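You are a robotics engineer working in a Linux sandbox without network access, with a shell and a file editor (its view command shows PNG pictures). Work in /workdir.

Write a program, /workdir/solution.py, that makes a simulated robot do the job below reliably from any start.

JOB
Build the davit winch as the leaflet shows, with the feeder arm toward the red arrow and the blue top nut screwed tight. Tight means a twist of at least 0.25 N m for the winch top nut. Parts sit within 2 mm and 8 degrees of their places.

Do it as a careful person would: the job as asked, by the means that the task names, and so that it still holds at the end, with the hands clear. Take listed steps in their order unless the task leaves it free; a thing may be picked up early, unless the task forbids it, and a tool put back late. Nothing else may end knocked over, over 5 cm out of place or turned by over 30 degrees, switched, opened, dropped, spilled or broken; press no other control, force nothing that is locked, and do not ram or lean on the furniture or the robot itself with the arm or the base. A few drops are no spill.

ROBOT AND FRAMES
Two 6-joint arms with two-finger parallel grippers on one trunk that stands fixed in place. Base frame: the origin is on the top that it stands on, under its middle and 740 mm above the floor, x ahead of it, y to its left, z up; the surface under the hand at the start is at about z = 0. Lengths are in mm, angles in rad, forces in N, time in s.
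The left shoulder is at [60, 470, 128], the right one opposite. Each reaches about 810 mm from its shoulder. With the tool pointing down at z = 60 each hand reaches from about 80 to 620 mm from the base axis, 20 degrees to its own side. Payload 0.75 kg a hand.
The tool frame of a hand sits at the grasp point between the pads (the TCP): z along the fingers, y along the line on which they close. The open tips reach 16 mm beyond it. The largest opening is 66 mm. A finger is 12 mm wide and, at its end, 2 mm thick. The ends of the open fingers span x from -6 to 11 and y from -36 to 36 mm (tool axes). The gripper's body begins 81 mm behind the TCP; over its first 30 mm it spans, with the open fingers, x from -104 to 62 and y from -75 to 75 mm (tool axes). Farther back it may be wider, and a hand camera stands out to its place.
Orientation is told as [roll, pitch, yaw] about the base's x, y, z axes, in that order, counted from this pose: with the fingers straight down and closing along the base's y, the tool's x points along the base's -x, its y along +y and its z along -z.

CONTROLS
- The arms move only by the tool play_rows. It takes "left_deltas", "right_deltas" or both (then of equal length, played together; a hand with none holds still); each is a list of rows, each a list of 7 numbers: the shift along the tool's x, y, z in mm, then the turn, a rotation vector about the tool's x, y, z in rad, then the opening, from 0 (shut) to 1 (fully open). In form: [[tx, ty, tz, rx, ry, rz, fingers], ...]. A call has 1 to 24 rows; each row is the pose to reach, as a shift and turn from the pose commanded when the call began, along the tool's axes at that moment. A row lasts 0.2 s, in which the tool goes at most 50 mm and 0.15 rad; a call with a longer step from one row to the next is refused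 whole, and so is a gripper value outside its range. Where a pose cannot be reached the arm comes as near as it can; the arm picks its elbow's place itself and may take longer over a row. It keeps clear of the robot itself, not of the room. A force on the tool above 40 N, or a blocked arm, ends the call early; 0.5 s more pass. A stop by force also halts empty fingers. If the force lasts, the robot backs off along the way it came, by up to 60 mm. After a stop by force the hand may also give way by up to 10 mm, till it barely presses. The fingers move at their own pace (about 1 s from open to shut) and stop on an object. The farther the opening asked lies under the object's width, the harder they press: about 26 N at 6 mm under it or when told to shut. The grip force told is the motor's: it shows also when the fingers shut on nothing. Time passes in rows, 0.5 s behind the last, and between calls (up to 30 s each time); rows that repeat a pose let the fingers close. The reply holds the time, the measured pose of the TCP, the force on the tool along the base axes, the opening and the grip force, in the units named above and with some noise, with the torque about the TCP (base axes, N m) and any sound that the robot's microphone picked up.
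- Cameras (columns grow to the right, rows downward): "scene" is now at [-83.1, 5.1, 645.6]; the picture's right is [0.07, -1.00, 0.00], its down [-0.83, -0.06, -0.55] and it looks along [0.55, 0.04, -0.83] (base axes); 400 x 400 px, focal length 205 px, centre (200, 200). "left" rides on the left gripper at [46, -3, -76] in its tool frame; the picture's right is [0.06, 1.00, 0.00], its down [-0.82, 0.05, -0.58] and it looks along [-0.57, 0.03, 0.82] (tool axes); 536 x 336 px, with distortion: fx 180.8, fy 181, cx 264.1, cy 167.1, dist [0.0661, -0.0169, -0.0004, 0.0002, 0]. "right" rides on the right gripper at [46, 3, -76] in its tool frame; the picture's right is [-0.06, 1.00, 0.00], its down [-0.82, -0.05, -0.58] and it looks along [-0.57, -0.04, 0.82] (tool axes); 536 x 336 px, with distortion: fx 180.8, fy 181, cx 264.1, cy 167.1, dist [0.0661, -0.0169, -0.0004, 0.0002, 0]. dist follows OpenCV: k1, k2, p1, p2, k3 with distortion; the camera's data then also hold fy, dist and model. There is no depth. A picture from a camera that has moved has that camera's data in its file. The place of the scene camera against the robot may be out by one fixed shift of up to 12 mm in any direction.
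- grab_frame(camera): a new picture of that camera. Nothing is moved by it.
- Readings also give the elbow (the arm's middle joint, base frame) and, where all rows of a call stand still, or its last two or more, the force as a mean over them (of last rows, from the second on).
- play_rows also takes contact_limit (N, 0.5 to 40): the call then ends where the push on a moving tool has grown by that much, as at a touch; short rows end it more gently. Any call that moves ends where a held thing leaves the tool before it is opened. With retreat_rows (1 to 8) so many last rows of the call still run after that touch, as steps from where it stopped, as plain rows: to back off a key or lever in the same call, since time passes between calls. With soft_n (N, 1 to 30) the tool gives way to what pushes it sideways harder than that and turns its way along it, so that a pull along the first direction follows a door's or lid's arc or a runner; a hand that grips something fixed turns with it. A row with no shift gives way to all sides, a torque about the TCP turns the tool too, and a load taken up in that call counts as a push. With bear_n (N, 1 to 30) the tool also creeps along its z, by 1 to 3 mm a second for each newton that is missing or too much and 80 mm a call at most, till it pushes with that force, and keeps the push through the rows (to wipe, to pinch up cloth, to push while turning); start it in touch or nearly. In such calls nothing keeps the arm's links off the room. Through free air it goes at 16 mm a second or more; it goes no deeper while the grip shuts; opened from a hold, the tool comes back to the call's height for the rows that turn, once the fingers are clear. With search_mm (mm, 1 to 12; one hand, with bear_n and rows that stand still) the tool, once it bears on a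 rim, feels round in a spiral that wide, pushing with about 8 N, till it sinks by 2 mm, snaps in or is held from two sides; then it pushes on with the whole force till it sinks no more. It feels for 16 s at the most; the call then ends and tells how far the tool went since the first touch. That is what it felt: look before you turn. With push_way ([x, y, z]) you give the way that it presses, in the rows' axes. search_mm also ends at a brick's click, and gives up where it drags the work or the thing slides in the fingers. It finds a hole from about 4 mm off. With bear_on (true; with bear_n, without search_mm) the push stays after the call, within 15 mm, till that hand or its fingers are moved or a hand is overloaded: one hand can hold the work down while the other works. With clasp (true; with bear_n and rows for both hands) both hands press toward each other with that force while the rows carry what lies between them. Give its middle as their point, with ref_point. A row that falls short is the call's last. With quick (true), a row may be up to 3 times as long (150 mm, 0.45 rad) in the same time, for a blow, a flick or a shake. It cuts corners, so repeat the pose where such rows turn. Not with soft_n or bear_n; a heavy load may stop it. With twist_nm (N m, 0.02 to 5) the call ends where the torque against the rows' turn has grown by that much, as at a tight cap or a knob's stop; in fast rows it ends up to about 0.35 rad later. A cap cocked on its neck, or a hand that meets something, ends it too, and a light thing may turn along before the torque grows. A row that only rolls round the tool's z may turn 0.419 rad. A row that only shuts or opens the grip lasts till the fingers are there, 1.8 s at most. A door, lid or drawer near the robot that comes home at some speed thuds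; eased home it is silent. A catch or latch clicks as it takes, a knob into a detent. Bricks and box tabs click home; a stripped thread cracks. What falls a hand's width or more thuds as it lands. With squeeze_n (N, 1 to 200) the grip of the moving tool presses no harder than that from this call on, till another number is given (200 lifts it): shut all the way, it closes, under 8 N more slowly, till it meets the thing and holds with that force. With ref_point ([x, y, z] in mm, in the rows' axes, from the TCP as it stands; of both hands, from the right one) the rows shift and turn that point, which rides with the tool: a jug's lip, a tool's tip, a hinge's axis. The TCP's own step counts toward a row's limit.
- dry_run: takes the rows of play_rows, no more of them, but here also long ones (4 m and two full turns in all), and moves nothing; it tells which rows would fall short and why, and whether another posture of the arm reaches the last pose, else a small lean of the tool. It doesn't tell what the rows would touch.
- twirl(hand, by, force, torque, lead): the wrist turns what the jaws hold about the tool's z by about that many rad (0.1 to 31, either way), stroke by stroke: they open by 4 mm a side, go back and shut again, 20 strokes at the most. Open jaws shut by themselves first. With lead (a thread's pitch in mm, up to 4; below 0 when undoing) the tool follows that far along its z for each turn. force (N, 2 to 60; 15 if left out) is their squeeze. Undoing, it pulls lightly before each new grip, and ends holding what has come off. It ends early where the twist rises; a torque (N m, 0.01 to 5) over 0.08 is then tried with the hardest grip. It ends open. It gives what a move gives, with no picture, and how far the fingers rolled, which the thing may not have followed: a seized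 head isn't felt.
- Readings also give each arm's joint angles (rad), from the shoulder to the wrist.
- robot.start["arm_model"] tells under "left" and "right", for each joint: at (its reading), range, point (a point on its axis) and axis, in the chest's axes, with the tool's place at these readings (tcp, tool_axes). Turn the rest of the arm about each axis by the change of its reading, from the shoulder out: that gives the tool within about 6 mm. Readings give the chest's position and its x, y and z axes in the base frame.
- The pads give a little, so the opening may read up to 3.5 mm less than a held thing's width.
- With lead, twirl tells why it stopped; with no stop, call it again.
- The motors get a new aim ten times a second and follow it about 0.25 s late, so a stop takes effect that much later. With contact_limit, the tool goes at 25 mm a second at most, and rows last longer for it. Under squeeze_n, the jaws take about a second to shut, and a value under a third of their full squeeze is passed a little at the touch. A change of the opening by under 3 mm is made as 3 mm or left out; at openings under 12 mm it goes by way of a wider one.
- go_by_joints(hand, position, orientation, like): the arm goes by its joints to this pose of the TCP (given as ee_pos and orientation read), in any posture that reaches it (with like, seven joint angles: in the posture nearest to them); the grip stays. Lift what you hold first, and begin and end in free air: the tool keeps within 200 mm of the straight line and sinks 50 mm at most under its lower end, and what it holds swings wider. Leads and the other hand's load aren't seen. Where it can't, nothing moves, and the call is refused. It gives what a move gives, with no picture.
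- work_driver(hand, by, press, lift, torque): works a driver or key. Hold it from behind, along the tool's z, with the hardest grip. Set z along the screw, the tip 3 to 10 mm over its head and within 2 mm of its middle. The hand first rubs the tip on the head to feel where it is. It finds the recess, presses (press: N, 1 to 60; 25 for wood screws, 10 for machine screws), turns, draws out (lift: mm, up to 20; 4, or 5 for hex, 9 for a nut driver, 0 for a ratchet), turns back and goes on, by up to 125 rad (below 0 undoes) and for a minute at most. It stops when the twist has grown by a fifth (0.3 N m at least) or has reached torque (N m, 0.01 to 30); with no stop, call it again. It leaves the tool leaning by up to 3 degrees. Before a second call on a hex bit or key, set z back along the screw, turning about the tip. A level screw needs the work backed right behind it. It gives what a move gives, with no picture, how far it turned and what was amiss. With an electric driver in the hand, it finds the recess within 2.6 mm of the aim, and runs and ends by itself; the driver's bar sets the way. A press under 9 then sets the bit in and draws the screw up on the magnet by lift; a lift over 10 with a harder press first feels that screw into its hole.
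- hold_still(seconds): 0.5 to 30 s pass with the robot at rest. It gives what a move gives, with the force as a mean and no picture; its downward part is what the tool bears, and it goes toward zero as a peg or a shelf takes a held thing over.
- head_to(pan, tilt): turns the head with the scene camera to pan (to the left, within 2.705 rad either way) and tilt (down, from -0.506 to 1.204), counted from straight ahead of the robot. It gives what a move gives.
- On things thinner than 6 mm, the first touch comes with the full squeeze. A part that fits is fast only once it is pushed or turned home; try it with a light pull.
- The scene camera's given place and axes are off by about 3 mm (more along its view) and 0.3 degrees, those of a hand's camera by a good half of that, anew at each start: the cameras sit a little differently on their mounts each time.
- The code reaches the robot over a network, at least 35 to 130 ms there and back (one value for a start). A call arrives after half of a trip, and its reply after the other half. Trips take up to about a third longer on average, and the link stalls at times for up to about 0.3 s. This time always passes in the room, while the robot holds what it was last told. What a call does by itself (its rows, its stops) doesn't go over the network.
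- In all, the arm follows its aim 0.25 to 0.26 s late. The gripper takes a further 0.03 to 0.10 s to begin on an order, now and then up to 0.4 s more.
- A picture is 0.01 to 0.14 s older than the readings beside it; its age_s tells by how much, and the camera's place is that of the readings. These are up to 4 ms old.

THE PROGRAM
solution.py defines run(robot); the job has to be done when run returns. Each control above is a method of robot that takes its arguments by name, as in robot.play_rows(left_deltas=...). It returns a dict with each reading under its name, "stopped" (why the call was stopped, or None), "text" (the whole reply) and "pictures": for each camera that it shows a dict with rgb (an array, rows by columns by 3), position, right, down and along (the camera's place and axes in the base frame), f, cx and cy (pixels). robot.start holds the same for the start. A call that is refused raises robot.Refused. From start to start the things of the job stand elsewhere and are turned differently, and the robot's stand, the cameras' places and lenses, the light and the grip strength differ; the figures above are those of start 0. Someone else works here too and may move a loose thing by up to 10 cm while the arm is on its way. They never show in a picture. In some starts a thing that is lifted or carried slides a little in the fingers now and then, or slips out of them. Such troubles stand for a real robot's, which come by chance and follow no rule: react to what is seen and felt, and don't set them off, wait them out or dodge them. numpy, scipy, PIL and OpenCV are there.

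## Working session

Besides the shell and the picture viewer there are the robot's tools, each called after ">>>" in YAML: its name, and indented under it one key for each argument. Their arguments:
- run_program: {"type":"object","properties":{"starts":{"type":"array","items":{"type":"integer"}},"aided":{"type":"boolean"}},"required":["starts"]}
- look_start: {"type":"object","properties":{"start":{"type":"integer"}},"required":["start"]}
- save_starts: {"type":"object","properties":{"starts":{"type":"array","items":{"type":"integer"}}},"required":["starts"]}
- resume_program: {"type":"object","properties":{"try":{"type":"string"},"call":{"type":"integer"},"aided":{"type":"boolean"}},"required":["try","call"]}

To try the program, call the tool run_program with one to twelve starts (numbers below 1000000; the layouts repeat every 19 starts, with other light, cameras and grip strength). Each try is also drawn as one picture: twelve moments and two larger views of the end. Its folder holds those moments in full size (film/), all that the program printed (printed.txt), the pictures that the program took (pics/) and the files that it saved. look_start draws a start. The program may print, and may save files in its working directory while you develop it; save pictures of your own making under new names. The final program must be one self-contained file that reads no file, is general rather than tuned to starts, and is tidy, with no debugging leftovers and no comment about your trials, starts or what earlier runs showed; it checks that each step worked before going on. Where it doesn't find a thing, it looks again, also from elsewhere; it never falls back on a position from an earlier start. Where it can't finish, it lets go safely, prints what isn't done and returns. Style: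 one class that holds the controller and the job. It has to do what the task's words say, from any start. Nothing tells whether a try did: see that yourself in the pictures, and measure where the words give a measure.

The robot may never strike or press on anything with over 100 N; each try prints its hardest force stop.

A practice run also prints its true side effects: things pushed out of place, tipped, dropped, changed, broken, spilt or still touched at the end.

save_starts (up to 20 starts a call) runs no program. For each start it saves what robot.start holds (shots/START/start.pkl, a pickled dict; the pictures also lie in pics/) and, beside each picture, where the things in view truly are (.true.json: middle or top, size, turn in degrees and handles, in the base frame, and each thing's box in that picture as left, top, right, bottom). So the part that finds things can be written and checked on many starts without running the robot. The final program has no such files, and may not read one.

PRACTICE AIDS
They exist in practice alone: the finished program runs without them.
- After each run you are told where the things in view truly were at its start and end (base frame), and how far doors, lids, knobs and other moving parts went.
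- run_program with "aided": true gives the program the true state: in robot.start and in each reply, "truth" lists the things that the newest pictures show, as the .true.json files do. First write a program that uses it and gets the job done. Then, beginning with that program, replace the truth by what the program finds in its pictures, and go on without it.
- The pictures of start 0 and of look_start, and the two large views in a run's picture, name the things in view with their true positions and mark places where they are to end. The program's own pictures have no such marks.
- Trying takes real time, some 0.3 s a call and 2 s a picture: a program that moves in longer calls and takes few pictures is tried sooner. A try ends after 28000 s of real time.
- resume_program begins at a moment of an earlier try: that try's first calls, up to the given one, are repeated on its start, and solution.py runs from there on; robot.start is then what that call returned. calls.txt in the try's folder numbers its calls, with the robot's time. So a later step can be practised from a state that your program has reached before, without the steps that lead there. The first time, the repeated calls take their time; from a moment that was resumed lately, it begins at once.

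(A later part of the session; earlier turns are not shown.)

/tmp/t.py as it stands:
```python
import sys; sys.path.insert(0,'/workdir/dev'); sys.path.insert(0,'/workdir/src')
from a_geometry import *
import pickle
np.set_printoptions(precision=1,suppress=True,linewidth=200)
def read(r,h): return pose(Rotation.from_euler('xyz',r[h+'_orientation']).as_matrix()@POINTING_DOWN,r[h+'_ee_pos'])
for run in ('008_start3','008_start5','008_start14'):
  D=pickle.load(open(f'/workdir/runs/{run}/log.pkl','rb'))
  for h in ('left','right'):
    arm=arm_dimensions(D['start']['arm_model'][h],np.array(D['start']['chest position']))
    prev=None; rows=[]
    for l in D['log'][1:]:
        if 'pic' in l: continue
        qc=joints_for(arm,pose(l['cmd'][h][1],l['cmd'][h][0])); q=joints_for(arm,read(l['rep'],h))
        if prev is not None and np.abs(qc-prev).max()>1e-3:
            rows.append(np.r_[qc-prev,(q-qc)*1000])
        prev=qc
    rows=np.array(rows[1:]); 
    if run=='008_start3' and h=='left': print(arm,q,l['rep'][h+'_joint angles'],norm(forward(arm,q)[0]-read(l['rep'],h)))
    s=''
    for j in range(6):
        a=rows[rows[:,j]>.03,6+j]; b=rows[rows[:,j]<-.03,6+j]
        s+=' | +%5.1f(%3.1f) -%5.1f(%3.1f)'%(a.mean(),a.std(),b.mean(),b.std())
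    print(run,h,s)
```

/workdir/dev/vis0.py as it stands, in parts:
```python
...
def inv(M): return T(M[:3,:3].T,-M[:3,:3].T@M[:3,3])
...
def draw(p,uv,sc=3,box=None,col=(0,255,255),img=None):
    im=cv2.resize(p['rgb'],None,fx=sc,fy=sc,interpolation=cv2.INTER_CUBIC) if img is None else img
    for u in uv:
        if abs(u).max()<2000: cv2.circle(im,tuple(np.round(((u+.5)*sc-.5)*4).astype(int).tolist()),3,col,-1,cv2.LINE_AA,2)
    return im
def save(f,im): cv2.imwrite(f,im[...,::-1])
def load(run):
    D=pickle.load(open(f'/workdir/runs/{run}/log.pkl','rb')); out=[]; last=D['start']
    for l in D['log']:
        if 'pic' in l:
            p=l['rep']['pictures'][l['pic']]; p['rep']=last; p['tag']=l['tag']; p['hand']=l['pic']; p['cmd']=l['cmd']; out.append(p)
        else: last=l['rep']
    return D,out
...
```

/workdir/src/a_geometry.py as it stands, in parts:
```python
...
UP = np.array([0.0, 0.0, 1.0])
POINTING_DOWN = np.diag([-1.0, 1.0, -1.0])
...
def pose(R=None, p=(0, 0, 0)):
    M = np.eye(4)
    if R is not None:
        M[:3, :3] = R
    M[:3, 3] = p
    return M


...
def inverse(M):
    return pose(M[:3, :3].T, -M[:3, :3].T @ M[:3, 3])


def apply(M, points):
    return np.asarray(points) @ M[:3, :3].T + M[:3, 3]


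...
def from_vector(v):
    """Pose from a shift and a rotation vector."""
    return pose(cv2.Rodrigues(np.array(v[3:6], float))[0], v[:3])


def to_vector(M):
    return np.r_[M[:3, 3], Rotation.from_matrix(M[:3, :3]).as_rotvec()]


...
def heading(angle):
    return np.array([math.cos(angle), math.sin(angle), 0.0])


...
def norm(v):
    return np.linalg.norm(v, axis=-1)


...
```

```bash
cd /workdir; sed -i "s/    if run=='008_start3' and h=='left': .*/    if run=='008_start3': r=D['start']; q=joints_for(arm,read(r,h)); print(q*1000,r[h+'_joint angles'],norm(forward(arm,q)[0]-read(r,h)),arm.upper,arm.fore,arm.hand,arm.bend)/" /tmp/t.py; python3 /tmp/t.py; grep -c . runs/008_start5/printed.txt
```

```text
[-715.5  145.4 1372.7    1.9 1639.6 -712.3] [0.714, 0.145, 0.0, 1.372, -0.002, 1.641, 0.71] [0. 0. 0. 0.] 305.8633845362992 299.9923332353679 199.72766458355238 0.19594787044026254
008_start3 left  | + -0.1(2.3) -  1.4(2.3) | +  1.9(2.5) - 24.3(4.6) | +  3.9(8.9) - 21.8(2.4) | + -3.8(3.5) -  4.4(8.3) | + -4.0(4.0) -  2.8(6.3) | + -5.2(8.7) -  3.8(5.8)
[  -2.1  -71.5 1659.8   -2.  1563.3   -2.1] [-0.002, -0.07, 0.0, 1.658, -0.002, 1.566, -0.003] [0. 0. 0. 0.] 305.9070937392593 299.94589512110343 199.7122179537346 0.1960412678683779
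008_start3 right  | + -3.4(2.8) -  0.0(3.5) | +  0.2(1.8) - 11.0(6.9) | +  3.5(4.7) - 16.3(3.4) | +  2.4(1.9) -  4.4(9.8) | + -3.1(1.8) -  4.4(5.5) | + -4.7(14.4) -  0.5(4.4)
008_start5 left  | + -1.4(4.4) -  1.8(3.7) | +  9.0(5.2) - 25.9(5.9) | + -2.3(11.4) - 16.7(5.6) | + -0.6(3.3) -  0.3(5.4) | + -3.9(6.3) -  8.7(8.2) | + -2.6(4.8) -  5.5(8.8)
008_start5 right  | +  3.2(1.3) - -3.1(4.3) | +  3.7(4.4) -  9.0(7.8) | +  3.3(5.1) - 15.2(3.0) | + -4.2(3.9) - -1.7(6.2) | + -5.9(4.2) -  7.0(3.6) | +  3.1(6.4) -  2.0(7.2)
008_start14 left  | +  0.1(1.9) -  0.1(2.0) | +  5.7(2.1) - 26.4(4.2) | +  3.1(6.4) - 15.7(6.2) | + -4.7(3.0) -  5.2(4.5) | + -3.9(4.4) -  6.9(4.9) | + -5.4(4.0) -  2.4(5.7)
008_start14 right  | + -1.8(1.7) -  1.3(1.8) | +  1.3(2.5) - 12.9(10.6) | + -1.6(1.8) - 14.7(2.1) | + -2.6(2.4) -  4.6(4.8) | + -3.7(2.5) -  6.9(5.2) | + -6.0(5.3) -  1.9(5.2)
2
```

```bash
cd /workdir/src && cat > b_vision.py <<'EOF'
from a_geometry import *  #DEV


# ---------------------------------------------------------------- cameras

def camera_pose(picture):
    U, _, V = np.linalg.svd(np.c_[picture['right'], picture['down'], picture['along']])
    return pose(U @ V, picture['position'])


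def make_view(picture):
    rgb = np.asarray(picture['rgb'], np.uint8)
    return Record(rgb=rgb, soft=cv2.GaussianBlur(rgb.astype(np.float32), (0, 0), 0.6),
                  focal=np.array([picture['f'], picture.get('fy', picture['f'])], float),
                  centre=np.array([picture['cx'], picture['cy']], float),
                  dist=np.array(picture.get('dist', np.zeros(5)), float),
                  camera=camera_pose(picture), blind=np.zeros(rgb.shape[:2], np.uint8))


def project(view, points):
    """Pixels of points that are given in the camera's frame."""
    depth = np.maximum(points[..., 2], 1e-3)
    x, y = points[..., 0] / depth, points[..., 1] / depth
    k1, k2, p1, p2, k3 = view.dist
    r2 = np.minimum(x * x + y * y, 3.2)
    k = 1 + r2 * (k1 + r2 * (k2 + r2 * k3))
    near = r2 < 3.2
    u = x * k + near * (2 * p1 * x * y + p2 * (r2 + 2 * x * x))
    v = y * k + near * (p1 * (r2 + 2 * y * y) + 2 * p2 * x * y)
    return np.stack([u, v], -1) * view.focal + view.centre


def pixels_of(view, points):
    return project(view, apply(inverse(view.camera), points))


def on_plane(view, pixels, z):
    """Where the rays of these pixels meet the level z."""
    K = np.array([[view.focal[0], 0, view.centre[0]], [0, view.focal[1], view.centre[1]], [0, 0, 1]])
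    flat = cv2.undistortPoints(np.array(pixels, float).reshape(-1, 1, 2), K, view.dist).reshape(-1, 2)
    rays = np.c_[flat, np.ones(len(flat))] @ view.camera[:3, :3].T
    eye = view.camera[:3, 3]
    return eye + rays * ((z - eye[2]) / np.minimum(rays[:, 2], -1e-3))[:, None]


def in_sight(view, uv, margin=3):
    h, w = view.blind.shape
    ok = (uv[..., 0] > margin) & (uv[..., 0] < w - 1 - margin) & (uv[..., 1] > margin) & (uv[..., 1] < h - 1 - margin)
    at = np.round(uv[ok]).astype(int)
    ok[ok] = view.blind[at[:, 1], at[:, 0]] == 0
    return ok


def sample(image, uv):
    uv = np.clip(uv, -1000, 2000).astype(np.float32)
    grid = uv if uv.ndim == 3 else uv[:, None]
    values = cv2.remap(image, grid, None, cv2.INTER_LINEAR, borderMode=cv2.BORDER_REPLICATE)
    return values if uv.ndim == 3 else values[:, 0]


def blot(view, points, grow):
    """Marks the convex hull of these points (camera's frame) as hidden."""
    hull = cv2.convexHull(np.clip(np.round(project(view, points)), -3000, 3000).astype(np.int32))
    cv2.fillConvexPoly(view.blind, hull, 1)
    cv2.polylines(view.blind, [hull], True, 1, grow)


def tints(rgb):
    """How green, how warm and how red each pixel is, whatever its brightness."""
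    r, g, b = rgb[..., 0], rgb[..., 1], rgb[..., 2]
    level = (r + g + b) / 3 + 8
    return np.stack([(g - (r + b) / 2) / level, (r - b) / level, (r - g) / level], -1)


# ---------------------------------------------------------------- outlines
# An outline is an array of rows: a point on an edge and the edge's direction there.

def rim(radius, z, centre=(0, 0), count=None):
    count = count or int(np.clip(radius * 2.2, 16, 56))
    a = (np.arange(count) + 0.5) * 2 * math.pi / count
    return np.c_[centre[0] + radius * np.cos(a), centre[1] + radius * np.sin(a), np.full(count, z),
                 -np.sin(a), np.cos(a), 0 * a]


def segment(a, b, count, skip=0.12):
    a, b = np.array(a, float), np.array(b, float)
    along = np.linspace(skip, 1 - skip, count)[:, None] if count > 1 else np.array([[0.5]])
    return np.c_[a + (b - a) * along, np.tile((b - a) / norm(b - a), (count, 1))]


def loop(corners, z, spacing, skip=0.12):
    corners = np.c_[np.array(corners, float), np.full(len(corners), z)]
    return np.vstack([segment(a, b, max(1, round(norm(b - a) / spacing)), skip)
                      for a, b in zip(corners, np.roll(corners, -1, 0))])


def flanks(radius, low, high, eye, centre=(0, 0), count=8):
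    """The two lines where an upright cylinder turns away from the eye."""
    away = eye[:2] - centre
    middle, half = math.atan2(away[1], away[0]), math.acos(min(1.0, radius / max(norm(away), 1e-6)))
    feet = [np.r_[centre, 0] + radius * heading(middle + side * half) for side in (1, -1)]
    return np.vstack([segment(foot + low * UP, foot + high * UP, count) for foot in feet])


def facing(edges, eye, sign=1):
    """Those points of a counter-clockwise edge whose outer wall faces the eye (or faces away)."""
    outward = np.c_[edges[:, 4], -edges[:, 3]]
    return edges[sign * ((eye[:2] - edges[:, :2]) * outward).sum(1) > 0]


def behind(points, eye, cylinders, pad=0.0):
    """Which points are hidden by upright cylinders, each given as (x, y, radius, bottom, top)."""
    way = eye - points
    rise = np.where(abs(way[:, 2]) < 1e-6, 1e-6, way[:, 2])
    hidden = np.zeros(len(points), bool)
    for x, y, radius, low, high in cylinders:
        a, b = (low + 0.3 - points[:, 2]) / rise, (high - 0.3 - points[:, 2]) / rise
        enter, leave = np.maximum(np.minimum(a, b), 0), np.minimum(np.maximum(a, b), 1)
        off = points[:, :2] - (x, y)
        t = np.clip(-(off * way[:, :2]).sum(1) / ((way[:, :2] ** 2).sum(1) + 1e-9), enter, np.maximum(enter, leave))
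        own = (norm(off) < radius + 0.5) & (points[:, 2] > low - 0.5) & (points[:, 2] < high + 0.5)
        hidden |= (leave > enter) & (norm(off + t[:, None] * way[:, :2]) < np.where(own, radius - 0.2, radius + pad))
    return hidden


def nearest_edges(view, uv, normals, reach):
    """For each pixel: the offset to the likeliest edge along its normal, and that edge's contrast."""
    steps = np.arange(-reach - 1, reach + 1.01, 0.5)
    colours = sample(view.soft, uv[:, None] + steps[None, :, None] * normals[:, None])
    slope = norm(colours[:, 2:] - colours[:, :-2])
    steps = steps[1:-1]
    inner = slope[:, 1:-1]
    merit = inner * ((inner >= slope[:, :-2]) & (inner >= slope[:, 2:])) * np.exp(-(steps[1:-1] / reach) ** 2)
    rows, best = np.arange(len(uv)), merit.argmax(1) + 1
    a, b, c = slope[rows, best - 1], slope[rows, best], slope[rows, best + 1]
    offsets = steps[best] + 0.5 * np.clip(0.5 * (a - c) / np.minimum(a - 2 * b + c, -1e-6), -0.5, 0.5)
    level = colours[rows, best + 1].mean(1) + 25
    return offsets, np.where(merit.max(1) > 0, b / level, 0)


def fit_outline(view, outline, seen_at, spread, reaches, first=None, frame=None):
    """Fits a pose in the camera's frame so that the outline lies on the picture's edges.

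    outline(eye) gives the edges that show from the eye's place. seen_at is the expected pose, and spread
    its covariance for small motions of frame (the thing's own frame unless another is given).
    """
    frame = seen_at if frame is None else frame
    within = inverse(frame) @ seen_at
    motion = np.zeros(6) if first is None else to_vector(inverse(frame) @ first @ inverse(within))
    prior = np.linalg.inv(spread)
    result = Record(pose=seen_at, spread=spread, support=0.0, count=0)
    for reach in reaches:
        M = frame @ from_vector(motion) @ within
        edges = outline(inverse(M)[:3, 3])
        points = apply(M, edges[:, :3])
        uv = project(view, points)
        ok = (points[:, 2] > 15) & in_sight(view, uv)
        if ok.sum() < 6:
            return result
        edges, points, uv = edges[ok], points[ok], uv[ok]
        along = project(view, points + 0.2 * edges[:, 3:6] @ M[:3, :3].T) - uv
        normals = np.c_[-along[:, 1], along[:, 0]] / (norm(along)[:, None] + 1e-9)
        offsets, contrast = nearest_edges(view, uv, normals, reach)
        pull = np.stack([((project(view, points + 0.05 * axis) - uv) * normals).sum(1) / 0.05
                         for axis in frame[:3, :3].T], 1)
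        J = np.c_[pull, np.cross(apply(inverse(frame), points) - motion[:3], pull)]
        trust = np.clip((contrast - 0.04) / 0.16, 0, 1) / 0.6 ** 2
        step = np.zeros(6)
        for scale in max(0.45, reach / 5) * np.array([2.5, 1.6, 1, 1]):
            weight = trust / (1 + ((offsets - J @ step) / scale) ** 2) ** 2
            information = J.T @ (weight[:, None] * J) + prior
            step = np.linalg.solve(information, J.T @ (weight * offsets) - prior @ motion)
        motion = motion + step
        agrees = (abs(offsets - J @ step) < 0.8) & (contrast > 0.07)
        result = Record(pose=frame @ from_vector(motion) @ within, spread=np.linalg.inv(information),
                        support=float(agrees.mean()), count=int(agrees.sum()))
    return result


def spread_of(shift, turn):
    return np.diag(np.r_[np.broadcast_to(shift, 3), np.broadcast_to(turn, 3)] ** 2)
EOF
cat > /tmp/t.py <<'EOF'
import sys; sys.path.insert(0,'/workdir/dev'); sys.path.insert(0,'/workdir/src')
from b_vision import *
import pickle,glob
np.set_printoptions(precision=2,suppress=True,linewidth=200)
def read(r,h): return pose(Rotation.from_euler('xyz',r[h+'_orientation']).as_matrix()@POINTING_DOWN,r[h+'_ee_pos'])
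# finger edge model in finger frame (y outward from inner face)
par=np.array([7.0,15.5, -5.5,15.5, 2.0, 5.5,-4.0, -11.5,-4.0, 5.0])
def outline(par,g):
    E=[]
    for s in(1,-1):
        f=lambda x,y,z:(x,s*(g+y),z)
        E.append(segment(f(par[0],0,16),f(par[2],0,16),6,.25))           # tip, inner side
        E.append(segment(f(par[2]+par[1]-15.5,0,16),f(par[7],.4,-4),10))           # far inner edge
        E.append(segment(f(par[0],par[4],16+par[3]-15.5),f(par[0]+par[5],par[9],-4),10))  # near outer edge
    return np.vstack(E)
V=[]
for f in sorted(glob.glob('/workdir/shots/*/start.pkl')):
    d=pickle.load(open(f,'rb'))
    for h in('left','right'):
        v=make_view(d['pictures'][h]); v.M=inverse(v.camera)@read(d,h); v.h=h; V.append(v)
for h in('left','right'):
    a=np.array([to_vector(inverse(v.M)) for v in V if v.h==h]); print(h,a.mean(0),a.std(0)*[1,1,1,57,57,57])
import vis0
ims=[]
for v in V[:8]:
    im=cv2.resize((255*(v.rgb/255.)**.6).astype(np.uint8),None,fx=4,fy=4,interpolation=cv2.INTER_CUBIC)
    ims.append(vis0.draw(None,project(v,apply(v.M,outline(par,33)[:,:3])),4,img=im)[440:800,640:1480])
vis0.save('/tmp/m.png',np.vstack([np.hstack(ims[i:i+2]) for i in (0,2)]))
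EOF
python3 /tmp/t.py
```

```text
left [ 46.45  -2.7  -76.48  -0.49  -0.46   1.46] [0.43 0.43 0.2  0.06 0.07 0.05]
right [ 46.46   2.83 -77.05  -0.47  -0.5    1.57] [0.35 0.43 0.18 0.07 0.08 0.04]
```

View /tmp/m.png

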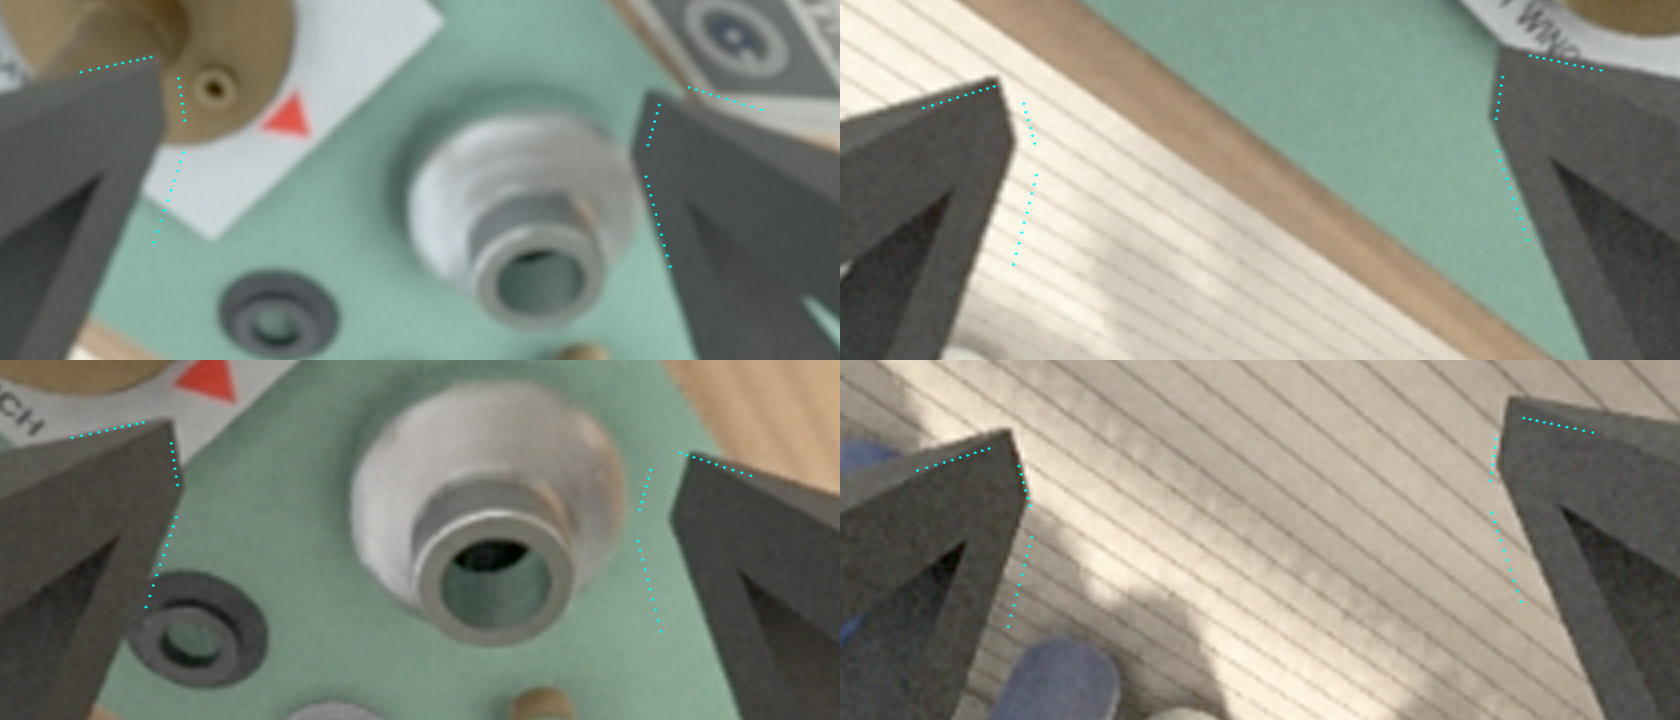

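```bash
cd /workdir; ls; ls dev src runs shots; cat src/a_geometry.py
```

```text
dev
pics
runs
shots
solution.py
src
start0
dev:
__pycache__
base0.py
base1.py
kin.py
mont.py
ped.pkl
ped0.py
ped1.py
ped2.pkl
ped2.py
ped3.py
poses1.py
vis0.py

runs:
002_start1
003_start9
004_start9
005_start9
006_start4
007_start4
008_start14
008_start3
008_start5

shots:
0
1
11
13
14
15
16
2
3
4
5
6
7
8
9

src:
a_geometry.py
b_vision.py
"""Builds the davit winch from the kit on the mat, in the order of the leaflet.

The arms' readings are several millimetres and degrees off, so everything is located by fitting
the known outlines of the pedestal and the parts to the pictures of the hand cameras.
Lengths are in mm, angles in rad; poses are 4 x 4 matrices.
"""
import math
from types import SimpleNamespace as Record

import cv2
import numpy as np
from scipy.spatial.transform import Rotation

UP = np.array([0.0, 0.0, 1.0])
POINTING_DOWN = np.diag([-1.0, 1.0, -1.0])


# ---------------------------------------------------------------- poses

def rot(axis, angle):
    """Rotation matrix about the x (0), y (1) or z (2) axis."""
    c, s = math.cos(angle), math.sin(angle)
    i, j = (axis + 1) % 3, (axis + 2) % 3
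    R = np.eye(3)
    R[i, i], R[i, j], R[j, i], R[j, j] = c, -s, s, c
    return R


def pose(R=None, p=(0, 0, 0)):
    M = np.eye(4)
    if R is not None:
        M[:3, :3] = R
    M[:3, 3] = p
    return M


def upright(p, yaw=0.0):
    return pose(rot(2, yaw), p)


def inverse(M):
    return pose(M[:3, :3].T, -M[:3, :3].T @ M[:3, 3])


def apply(M, points):
    return np.asarray(points) @ M[:3, :3].T + M[:3, 3]


def shifted(M, by):
    return pose(M[:3, :3], M[:3, 3] + by)


def from_vector(v):
    """Pose from a shift and a rotation vector."""
    return pose(cv2.Rodrigues(np.array(v[3:6], float))[0], v[:3])


def to_vector(M):
    return np.r_[M[:3, 3], Rotation.from_matrix(M[:3, :3]).as_rotvec()]


def skew(v):
    return np.array([[0, -v[2], v[1]], [v[2], 0, -v[0]], [-v[1], v[0], 0]])


def adjoint(M):
    """Carries a small motion (shift, turn) from the frame M to its parent."""
    A = np.zeros((6, 6))
    A[:3, :3] = A[3:, 3:] = M[:3, :3]
    A[:3, 3:] = skew(M[:3, 3]) @ M[:3, :3]
    return A


def wrap(angle, period=2 * math.pi):
    return (angle + period / 2) % period - period / 2


def yaw_of(M):
    return math.atan2(M[1, 0], M[0, 0])


def lean_of(M):
    return math.acos(min(1.0, max(-1.0, M[2, 2])))


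def heading(angle):
    return np.array([math.cos(angle), math.sin(angle), 0.0])


def tool_axes(yaw, tilt):
    """Fingers pointing down, their tips swung forward by tilt; the camera is behind them."""
    return rot(2, yaw) @ rot(1, -tilt) @ POINTING_DOWN


def norm(v):
    return np.linalg.norm(v, axis=-1)


# ---------------------------------------------------------------- arm kinematics
# Joints: waist, shoulder, elbow, forearm roll, wrist pitch, wrist roll.

WRIST_TO_TOOL = np.array([[0.0, 0, 1], [0, 1, 0], [-1, 0, 0]])


def arm_dimensions(model, chest):
    points = np.array(model['point'], float)
    shoulder, elbow, wrist = points[1], points[3], points[5]
    upper = elbow - shoulder
    return Record(shoulder=shoulder + chest, upper=norm(upper), fore=norm(wrist - elbow),
                  hand=norm(np.array(model['tcp']) - wrist),
                  bend=math.acos(upper[2] / norm(upper)) - model['at'][1],
                  limits=np.array(model['range'])[[0, 1, 3, 4, 5, 6]])


def forward(arm, q):
    """The tool's pose, and a point on and the direction of each joint's axis."""
    waist = rot(2, q[0])
    lean = q[1] + arm.bend
    elbow = arm.shoulder + arm.upper * (waist @ [math.sin(lean), 0, math.cos(lean)])
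    fore = waist @ rot(1, q[1] + q[2] - math.pi / 2)
    wrist = elbow + arm.fore * fore[:, 0]
    rolled = fore @ rot(0, q[3])
    hand = rolled @ rot(1, q[4]) @ rot(0, q[5])
    points = np.array([arm.shoulder, arm.shoulder, elbow, wrist, wrist, wrist])
    axes = np.array([UP, waist[:, 1], waist[:, 1], fore[:, 0], rolled[:, 1], hand[:, 0]])
    return pose(hand @ WRIST_TO_TOOL, wrist + arm.hand * hand[:, 0]), points, axes


def joints_for(arm, tool):
    """Joint angles with the elbow up and the wrist bent down; None if out of reach."""
    x, y, z = tool[:3, 3] - arm.hand * tool[:3, 2] - arm.shoulder
    out, span = math.hypot(x, y), math.sqrt(x * x + y * y + z * z)
    if not 120 < span < arm.upper + arm.fore - 0.5:
        return None
    rise = math.atan2(z, out) + math.acos((arm.upper ** 2 + span ** 2 - arm.fore ** 2) / (2 * arm.upper * span))
    slope = math.atan2(z - arm.upper * math.sin(rise), out - arm.upper * math.cos(rise))
    waist, shoulder = math.atan2(y, x), math.pi / 2 - rise - arm.bend
    W = (rot(2, waist) @ rot(1, -slope)).T @ tool[:3, :3] @ WRIST_TO_TOOL.T
    return np.array([waist, shoulder, math.pi / 2 - slope - shoulder, math.atan2(W[1, 0], -W[2, 0]),
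                     math.acos(min(1.0, max(-1.0, W[0, 0]))), math.atan2(W[0, 1], W[0, 2])])


def jacobian(tool, points, axes):
    """Motion of the tool (shift, turn; base axes) for each joint."""
    return np.vstack([np.cross(axes, tool[:3, 3] - points).T, axes.T])
```

```bash
cd /workdir; cat src/b_vision.py; cat dev/base1.py; cat dev/vis0.py
```

```text
from a_geometry import *  #DEV


# ---------------------------------------------------------------- cameras

def camera_pose(picture):
    U, _, V = np.linalg.svd(np.c_[picture['right'], picture['down'], picture['along']])
    return pose(U @ V, picture['position'])


def make_view(picture):
    rgb = np.asarray(picture['rgb'], np.uint8)
    return Record(rgb=rgb, soft=cv2.GaussianBlur(rgb.astype(np.float32), (0, 0), 0.6),
                  focal=np.array([picture['f'], picture.get('fy', picture['f'])], float),
                  centre=np.array([picture['cx'], picture['cy']], float),
                  dist=np.array(picture.get('dist', np.zeros(5)), float),
                  camera=camera_pose(picture), blind=np.zeros(rgb.shape[:2], np.uint8))


def project(view, points):
    """Pixels of points that are given in the camera's frame."""
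    depth = np.maximum(points[..., 2], 1e-3)
    x, y = points[..., 0] / depth, points[..., 1] / depth
    k1, k2, p1, p2, k3 = view.dist
    r2 = np.minimum(x * x + y * y, 3.2)
    k = 1 + r2 * (k1 + r2 * (k2 + r2 * k3))
    near = r2 < 3.2
    u = x * k + near * (2 * p1 * x * y + p2 * (r2 + 2 * x * x))
    v = y * k + near * (p1 * (r2 + 2 * y * y) + 2 * p2 * x * y)
    return np.stack([u, v], -1) * view.focal + view.centre


def pixels_of(view, points):
    return project(view, apply(inverse(view.camera), points))


def on_plane(view, pixels, z):
    """Where the rays of these pixels meet the level z."""
    K = np.array([[view.focal[0], 0, view.centre[0]], [0, view.focal[1], view.centre[1]], [0, 0, 1]])
    flat = cv2.undistortPoints(np.array(pixels, float).reshape(-1, 1, 2), K, view.dist).reshape(-1, 2)
    rays = np.c_[flat, np.ones(len(flat))] @ view.camera[:3, :3].T
    eye = view.camera[:3, 3]
    return eye + rays * ((z - eye[2]) / np.minimum(rays[:, 2], -1e-3))[:, None]


def in_sight(view, uv, margin=3):
    h, w = view.blind.shape
    ok = (uv[..., 0] > margin) & (uv[..., 0] < w - 1 - margin) & (uv[..., 1] > margin) & (uv[..., 1] < h - 1 - margin)
    at = np.round(uv[ok]).astype(int)
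    ok[ok] = view.blind[at[:, 1], at[:, 0]] == 0
    return ok


def sample(image, uv):
    uv = np.clip(uv, -1000, 2000).astype(np.float32)
    grid = uv if uv.ndim == 3 else uv[:, None]
    values = cv2.remap(image, grid, None, cv2.INTER_LINEAR, borderMode=cv2.BORDER_REPLICATE)
    return values if uv.ndim == 3 else values[:, 0]


def blot(view, points, grow):
    """Marks the convex hull of these points (camera's frame) as hidden."""
    hull = cv2.convexHull(np.clip(np.round(project(view, points)), -3000, 3000).astype(np.int32))
    cv2.fillConvexPoly(view.blind, hull, 1)
    cv2.polylines(view.blind, [hull], True, 1, grow)


def tints(rgb):
    """How green, how warm and how red each pixel is, whatever its brightness."""
    r, g, b = rgb[..., 0], rgb[..., 1], rgb[..., 2]
    level = (r + g + b) / 3 + 8
    return np.stack([(g - (r + b) / 2) / level, (r - b) / level, (r - g) / level], -1)


# ---------------------------------------------------------------- outlines
# An outline is an array of rows: a point on an edge and the edge's direction there.

def rim(radius, z, centre=(0, 0), count=None):
    count = count or int(np.clip(radius * 2.2, 16, 56))
    a = (np.arange(count) + 0.5) * 2 * math.pi / count
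    return np.c_[centre[0] + radius * np.cos(a), centre[1] + radius * np.sin(a), np.full(count, z),
                 -np.sin(a), np.cos(a), 0 * a]


def segment(a, b, count, skip=0.12):
    a, b = np.array(a, float), np.array(b, float)
    along = np.linspace(skip, 1 - skip, count)[:, None] if count > 1 else np.array([[0.5]])
    return np.c_[a + (b - a) * along, np.tile((b - a) / norm(b - a), (count, 1))]


def loop(corners, z, spacing, skip=0.12):
    corners = np.c_[np.array(corners, float), np.full(len(corners), z)]
    return np.vstack([segment(a, b, max(1, round(norm(b - a) / spacing)), skip)
                      for a, b in zip(corners, np.roll(corners, -1, 0))])


def flanks(radius, low, high, eye, centre=(0, 0), count=8):
    """The two lines where an upright cylinder turns away from the eye."""
    away = eye[:2] - centre
    middle, half = math.atan2(away[1], away[0]), math.acos(min(1.0, radius / max(norm(away), 1e-6)))
    feet = [np.r_[centre, 0] + radius * heading(middle + side * half) for side in (1, -1)]
    return np.vstack([segment(foot + low * UP, foot + high * UP, count) for foot in feet])


def facing(edges, eye, sign=1):
    """Those points of a counter-clockwise edge whose outer wall faces the eye (or faces away)."""
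    outward = np.c_[edges[:, 4], -edges[:, 3]]
    return edges[sign * ((eye[:2] - edges[:, :2]) * outward).sum(1) > 0]


def behind(points, eye, cylinders, pad=0.0):
    """Which points are hidden by upright cylinders, each given as (x, y, radius, bottom, top)."""
    way = eye - points
    rise = np.where(abs(way[:, 2]) < 1e-6, 1e-6, way[:, 2])
    hidden = np.zeros(len(points), bool)
    for x, y, radius, low, high in cylinders:
        a, b = (low + 0.3 - points[:, 2]) / rise, (high - 0.3 - points[:, 2]) / rise
        enter, leave = np.maximum(np.minimum(a, b), 0), np.minimum(np.maximum(a, b), 1)
        off = points[:, :2] - (x, y)
        t = np.clip(-(off * way[:, :2]).sum(1) / ((way[:, :2] ** 2).sum(1) + 1e-9), enter, np.maximum(enter, leave))
        own = (norm(off) < radius + 0.5) & (points[:, 2] > low - 0.5) & (points[:, 2] < high + 0.5)
        hidden |= (leave > enter) & (norm(off + t[:, None] * way[:, :2]) < np.where(own, radius - 0.2, radius + pad))
    return hidden


def nearest_edges(view, uv, normals, reach):
    """For each pixel: the offset to the likeliest edge along its normal, and that edge's contrast."""
    steps = np.arange(-reach - 1, reach + 1.01, 0.5)
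    colours = sample(view.soft, uv[:, None] + steps[None, :, None] * normals[:, None])
    slope = norm(colours[:, 2:] - colours[:, :-2])
    steps = steps[1:-1]
    inner = slope[:, 1:-1]
    merit = inner * ((inner >= slope[:, :-2]) & (inner >= slope[:, 2:])) * np.exp(-(steps[1:-1] / reach) ** 2)
    rows, best = np.arange(len(uv)), merit.argmax(1) + 1
    a, b, c = slope[rows, best - 1], slope[rows, best], slope[rows, best + 1]
    offsets = steps[best] + 0.5 * np.clip(0.5 * (a - c) / np.minimum(a - 2 * b + c, -1e-6), -0.5, 0.5)
    level = colours[rows, best + 1].mean(1) + 25
    return offsets, np.where(merit.max(1) > 0, b / level, 0)


def fit_outline(view, outline, seen_at, spread, reaches, first=None, frame=None):
    """Fits a pose in the camera's frame so that the outline lies on the picture's edges.

    outline(eye) gives the edges that show from the eye's place. seen_at is the expected pose, and spread
    its covariance for small motions of frame (the thing's own frame unless another is given).
    """
    frame = seen_at if frame is None else frame
    within = inverse(frame) @ seen_at
    motion = np.zeros(6) if first is None else to_vector(inverse(frame) @ first @ inverse(within))
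    prior = np.linalg.inv(spread)
    result = Record(pose=seen_at, spread=spread, support=0.0, count=0)
    for reach in reaches:
        M = frame @ from_vector(motion) @ within
        edges = outline(inverse(M)[:3, 3])
        points = apply(M, edges[:, :3])
        uv = project(view, points)
        ok = (points[:, 2] > 15) & in_sight(view, uv)
        if ok.sum() < 6:
            return result
        edges, points, uv = edges[ok], points[ok], uv[ok]
        along = project(view, points + 0.2 * edges[:, 3:6] @ M[:3, :3].T) - uv
        normals = np.c_[-along[:, 1], along[:, 0]] / (norm(along)[:, None] + 1e-9)
        offsets, contrast = nearest_edges(view, uv, normals, reach)
        pull = np.stack([((project(view, points + 0.05 * axis) - uv) * normals).sum(1) / 0.05
                         for axis in frame[:3, :3].T], 1)
        J = np.c_[pull, np.cross(apply(inverse(frame), points) - motion[:3], pull)]
        trust = np.clip((contrast - 0.04) / 0.16, 0, 1) / 0.6 ** 2
        step = np.zeros(6)
        for scale in max(0.45, reach / 5) * np.array([2.5, 1.6, 1, 1]):
            weight = trust / (1 + ((offsets - J @ step) / scale) ** 2) ** 2
            information = J.T @ (weight[:, None] * J) + prior
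            step = np.linalg.solve(information, J.T @ (weight * offsets) - prior @ motion)
        motion = motion + step
        agrees = (abs(offsets - J @ step) < 0.8) & (contrast > 0.07)
        result = Record(pose=frame @ from_vector(motion) @ within, spread=np.linalg.inv(information),
                        support=float(agrees.mean()), count=int(agrees.sum()))
    return result


def spread_of(shift, turn):
    return np.diag(np.r_[np.broadcast_to(shift, 3), np.broadcast_to(turn, 3)] ** 2)
import sys; sys.path.insert(0,'/workdir/dev')
import numpy as np, cv2, math, os, pickle
from kin import *
def Rz(a): return rotv([0,0,a])
def ori(yaw,tilt): return Rz(np.radians(yaw))@rpy(0,-np.radians(tilt),0)
IDX=[0,1,3,4,5,6]
class B:
    def __init__(s,robot):
        s.r=robot; s.last=robot.start
        s.cmd={h:s.pose(h) for h in('left','right')}
        s.g={h:min(1,s.last[h+'_finger_gap']/66) for h in('left','right')}
        s.log=[]; s.arm={h:Arm(robot.start['arm_model'][h]) for h in('left','right')}
        s.tag=''
    def pose(s,h):
        return np.array(s.last[h+'_ee_pos'],float), rpy(*s.last[h+'_orientation'])
    def q(s,h): return np.array(s.last[h+'_joint angles'])[IDX]
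    def keep(s,rep):
        s.last=rep; return rep
    def note(s,**kw):
        s.log.append(dict(rep=s.last,cmd=dict(s.cmd),tag=s.tag,**kw))
    def sync(s,h,p,R):
        e=Rot.from_matrix(R@R0).as_euler('xyz')
        s.keep(s.r.go_by_joints(hand=h,position=list(map(float,p)),orientation=list(map(float,e))))
        s.cmd[h]=(np.array(p,float),R); s.note()
    def rows(s,h,poses,g=None,**kw):
        p0,Rc=s.cmd[h]
        if g is None:g=s.g[h]
        rows=[list(map(float,[*(Rc.T@(p-p0)),*Rot.from_matrix(Rc.T@R).as_rotvec(),g])) for p,R in poses]
        rep=s.keep(s.r.play_rows(**{h+'_deltas':rows},**kw))
        s.cmd[h]=poses[-1]; s.g[h]=g
        if rep['stopped']:
            print('STOP',rep['stopped']); s.cmd[h]=s.pose(h)
        if 'short' in rep['text']: print('SHORT',rep['text'].split('\n')[-1])
        s.note(); return rep
    def move(s,h,p,R=None,g=None,v=40,w=0.13,hold=0,**kw):
        p0,Rc=s.cmd[h]
        if R is None:R=Rc
        p=np.array(p,float); rv=Rot.from_matrix(Rc.T@R).as_rotvec()
        n=max(1,int(math.ceil(max(np.linalg.norm(p-p0)/v,np.linalg.norm(rv)/w))))
        poses=[(p0+(p-p0)*k/n,Rc@rotv(rv*k/n)) for k in list(range(1,n+1))+[n]*hold]
        for i in range(0,len(poses),24):
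            rep=s.rows(h,poses[i:i+24],g,**kw)
            if rep['stopped']: break
        return rep
    def pic(s,c):
        s.keep(s.r.grab_frame(camera=c)); s.note(pic=c); return s.last['pictures'][c]
    def save(s):
        pickle.dump(dict(start=s.r.start,log=s.log),open('log.pkl','wb'))
import numpy as np, cv2, pickle
from kin import *
from scipy.optimize import least_squares
np.set_printoptions(precision=2,suppress=True,linewidth=200)
def T(R=np.eye(3),p=(0,0,0)):
    M=np.eye(4); M[:3,:3]=R; M[:3,3]=p; return M
def inv(M): return T(M[:3,:3].T,-M[:3,:3].T@M[:3,3])
def app(M,P): return P@M[:3,:3].T+M[:3,3]
def expm(x): return T(rotv(x[3:6]),x[:3])
def logm(M): return np.r_[M[:3,3],Rot.from_matrix(M[:3,:3]).as_rotvec()]
def campose(p):
    U,_,V=np.linalg.svd(np.c_[p['right'],p['down'],p['along']]); return T(U@V,p['position'])
def proj(p,P):
    z=np.maximum(P[:,2],1e-3); x=P[:,0]/z; y=P[:,1]/z
    k1,k2,p1,p2,k3=p.get('dist',np.zeros(5))
    r2=x*x+y*y; rc=np.minimum(r2,3.2); k=1+rc*(k1+rc*(k2+rc*k3))
    return np.c_[p['f']*(x*k+2*p1*x*y+p2*(r2+2*x*x))+p['cx'],p.get('fy',p['f'])*(y*k+p1*(r2+2*y*y)+2*p2*x*y)+p['cy']]
def rays(p,uv):
    K=np.array([[p['f'],0,p['cx']],[0,p.get('fy',p['f']),p['cy']],[0,0,1]])
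    x=cv2.undistortPoints(np.array(uv,float).reshape(-1,1,2),K,np.array(p.get('dist',np.zeros(5)),float)).reshape(-1,2)
    return np.c_[x,np.ones(len(x))]
def circle(c,r,z,n=48):
    a=(np.arange(n)+.5)*2*np.pi/n
    return np.c_[c[0]+r*np.cos(a),c[1]+r*np.sin(a),np.full(n,z)],np.c_[-np.sin(a),np.cos(a),0*a]
def line(a,b,n=10,m=.12):
    a=np.array(a,float);b=np.array(b,float);t=np.linspace(m,1-m,n)[:,None]
    return a+(b-a)*t,np.tile((b-a)/np.linalg.norm(b-a),(n,1))
def poly(V,z,n=10):
    L=[line([*V[i],z],[*V[(i+1)%len(V)],z],n) for i in range(len(V))]
    return np.vstack([l[0] for l in L]),np.vstack([l[1] for l in L])
def sides(c,r,z0,z1,eye,n=8):
    d=eye[:2]-c; D=np.linalg.norm(d); a=np.arctan2(d[1],d[0]); b=np.arccos(min(1,r/D))
    L=[line([c[0]+r*np.cos(a+s*b),c[1]+r*np.sin(a+s*b),z0],[c[0]+r*np.cos(a+s*b),c[1]+r*np.sin(a+s*b),z1],n) for s in(1,-1)]
    return np.vstack([l[0] for l in L]),np.vstack([l[1] for l in L])
def hidden(P,eye,cyls,pad=0.):
    d=eye-P; out=np.zeros(len(P),bool)
    for cx,cy,r,z0,z1 in cyls:
        dz=np.where(abs(d[:,2])<1e-6,1e-6,d[:,2])
        ta=(z0+.3-P[:,2])/dz; tb=(z1-.3-P[:,2])/dz
        lo=np.maximum(np.minimum(ta,tb),0); hi=np.minimum(np.maximum(ta,tb),1)
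        o=P[:,:2]-[cx,cy]; t=np.clip(-(o*d[:,:2]).sum(1)/((d[:,:2]**2).sum(1)+1e-9),lo,np.maximum(lo,hi))
        own=(np.linalg.norm(o,axis=1)<r+.5)&(P[:,2]>z0-.5)&(P[:,2]<z1+.5)
        out|=(hi>lo)&(np.linalg.norm(o+t[:,None]*d[:,:2],axis=1)<np.where(own,r-.15,r+pad))
    return out
def fmask(p):
    g=cv2.GaussianBlur(p['rgb'],(0,0),1.5).max(2); m=(g<75).astype(np.uint8)
    m[:105]=0
    m=cv2.morphologyEx(m,cv2.MORPH_OPEN,np.ones((5,5),np.uint8))
    n,l=cv2.connectedComponents(m); keep=np.isin(l,[l[300,60],l[300,480]])&(m>0)
    return cv2.dilate(keep.astype(np.uint8),np.ones((9,9),np.uint8))>0
def measure(img,uv,nr,R):
    s=np.arange(-R-1,R+1.01,.5)
    X=(uv[:,None,:]+s[None,:,None]*nr[:,None,:]).astype(np.float32)
    v=cv2.remap(img,X[...,0],X[...,1],cv2.INTER_LINEAR,borderMode=cv2.BORDER_REPLICATE)
    g=np.linalg.norm(v[:,2:]-v[:,:-2],axis=2); s=s[1:-1]
    pk=(g[:,1:-1]>=g[:,:-2])&(g[:,1:-1]>=g[:,2:])
    sc=np.where(pk,g[:,1:-1],0)*np.exp(-.5*(s[1:-1]/(R*.7))**2)
    k=sc.argmax(1)+1; i=np.arange(len(uv)); a,b,c=g[i,k-1],g[i,k],g[i,k+1]
    off=s[k]+.5*np.clip(.5*(a-c)/np.minimum(a-2*b+c,-1e-6),-.5,.5)
    return off,np.where(sc.max(1)>0,b,0)
def draw(p,uv,sc=3,box=None,col=(0,255,255),img=None):
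    im=cv2.resize(p['rgb'],None,fx=sc,fy=sc,interpolation=cv2.INTER_CUBIC) if img is None else img
    for u in uv:
        if abs(u).max()<2000: cv2.circle(im,tuple(np.round(((u+.5)*sc-.5)*4).astype(int).tolist()),3,col,-1,cv2.LINE_AA,2)
    return im
def save(f,im): cv2.imwrite(f,im[...,::-1])
def load(run):
    D=pickle.load(open(f'/workdir/runs/{run}/log.pkl','rb')); out=[]; last=D['start']
    for l in D['log']:
        if 'pic' in l:
            p=l['rep']['pictures'][l['pic']]; p['rep']=last; p['tag']=l['tag']; p['hand']=l['pic']; p['cmd']=l['cmd']; out.append(p)
        else: last=l['rep']
    return D,out
def rectify(p,M,o,ex,ey,w,h,s):
    """image of the plane o+ex*x+ey*y, x in +-w, y in +-h (up), s px per mm"""
    X,Y=np.meshgrid(np.arange(-w,w,1/s),np.arange(h,-h,-1/s))
    P=np.array(o)+X.reshape(-1,1)*ex+Y.reshape(-1,1)*ey
    uv=proj(p,app(M,P)).astype(np.float32).reshape(*X.shape,2)
    return cv2.remap(p['rgb'],uv[...,0],uv[...,1],cv2.INTER_CUBIC)
def grid(im,w,h,s,step=5,oy=0,ox=0):
    im=np.ascontiguousarray(im.astype(np.uint8)); ov=im.copy()
    for x in np.arange(np.ceil((ox-w)/step)*step,ox+w,step):
        X=int(round((x-ox+w)*s)); cv2.line(ov,(X,0),(X,im.shape[0]),(0,255,255),1); cv2.putText(im,'%g'%x,(X+1,10),0,.35,(255,255,255))
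    for y in np.arange(np.ceil((oy-h)/step)*step,oy+h,step):
        Y=int(round((h-(y-oy))*s)); cv2.line(ov,(0,Y),(im.shape[1],Y),(0,255,255),1); cv2.putText(im,'%g'%y,(0,Y-1),0,.35,(255,255,255))
    return cv2.addWeighted(im,.8,ov,.2,0)
```

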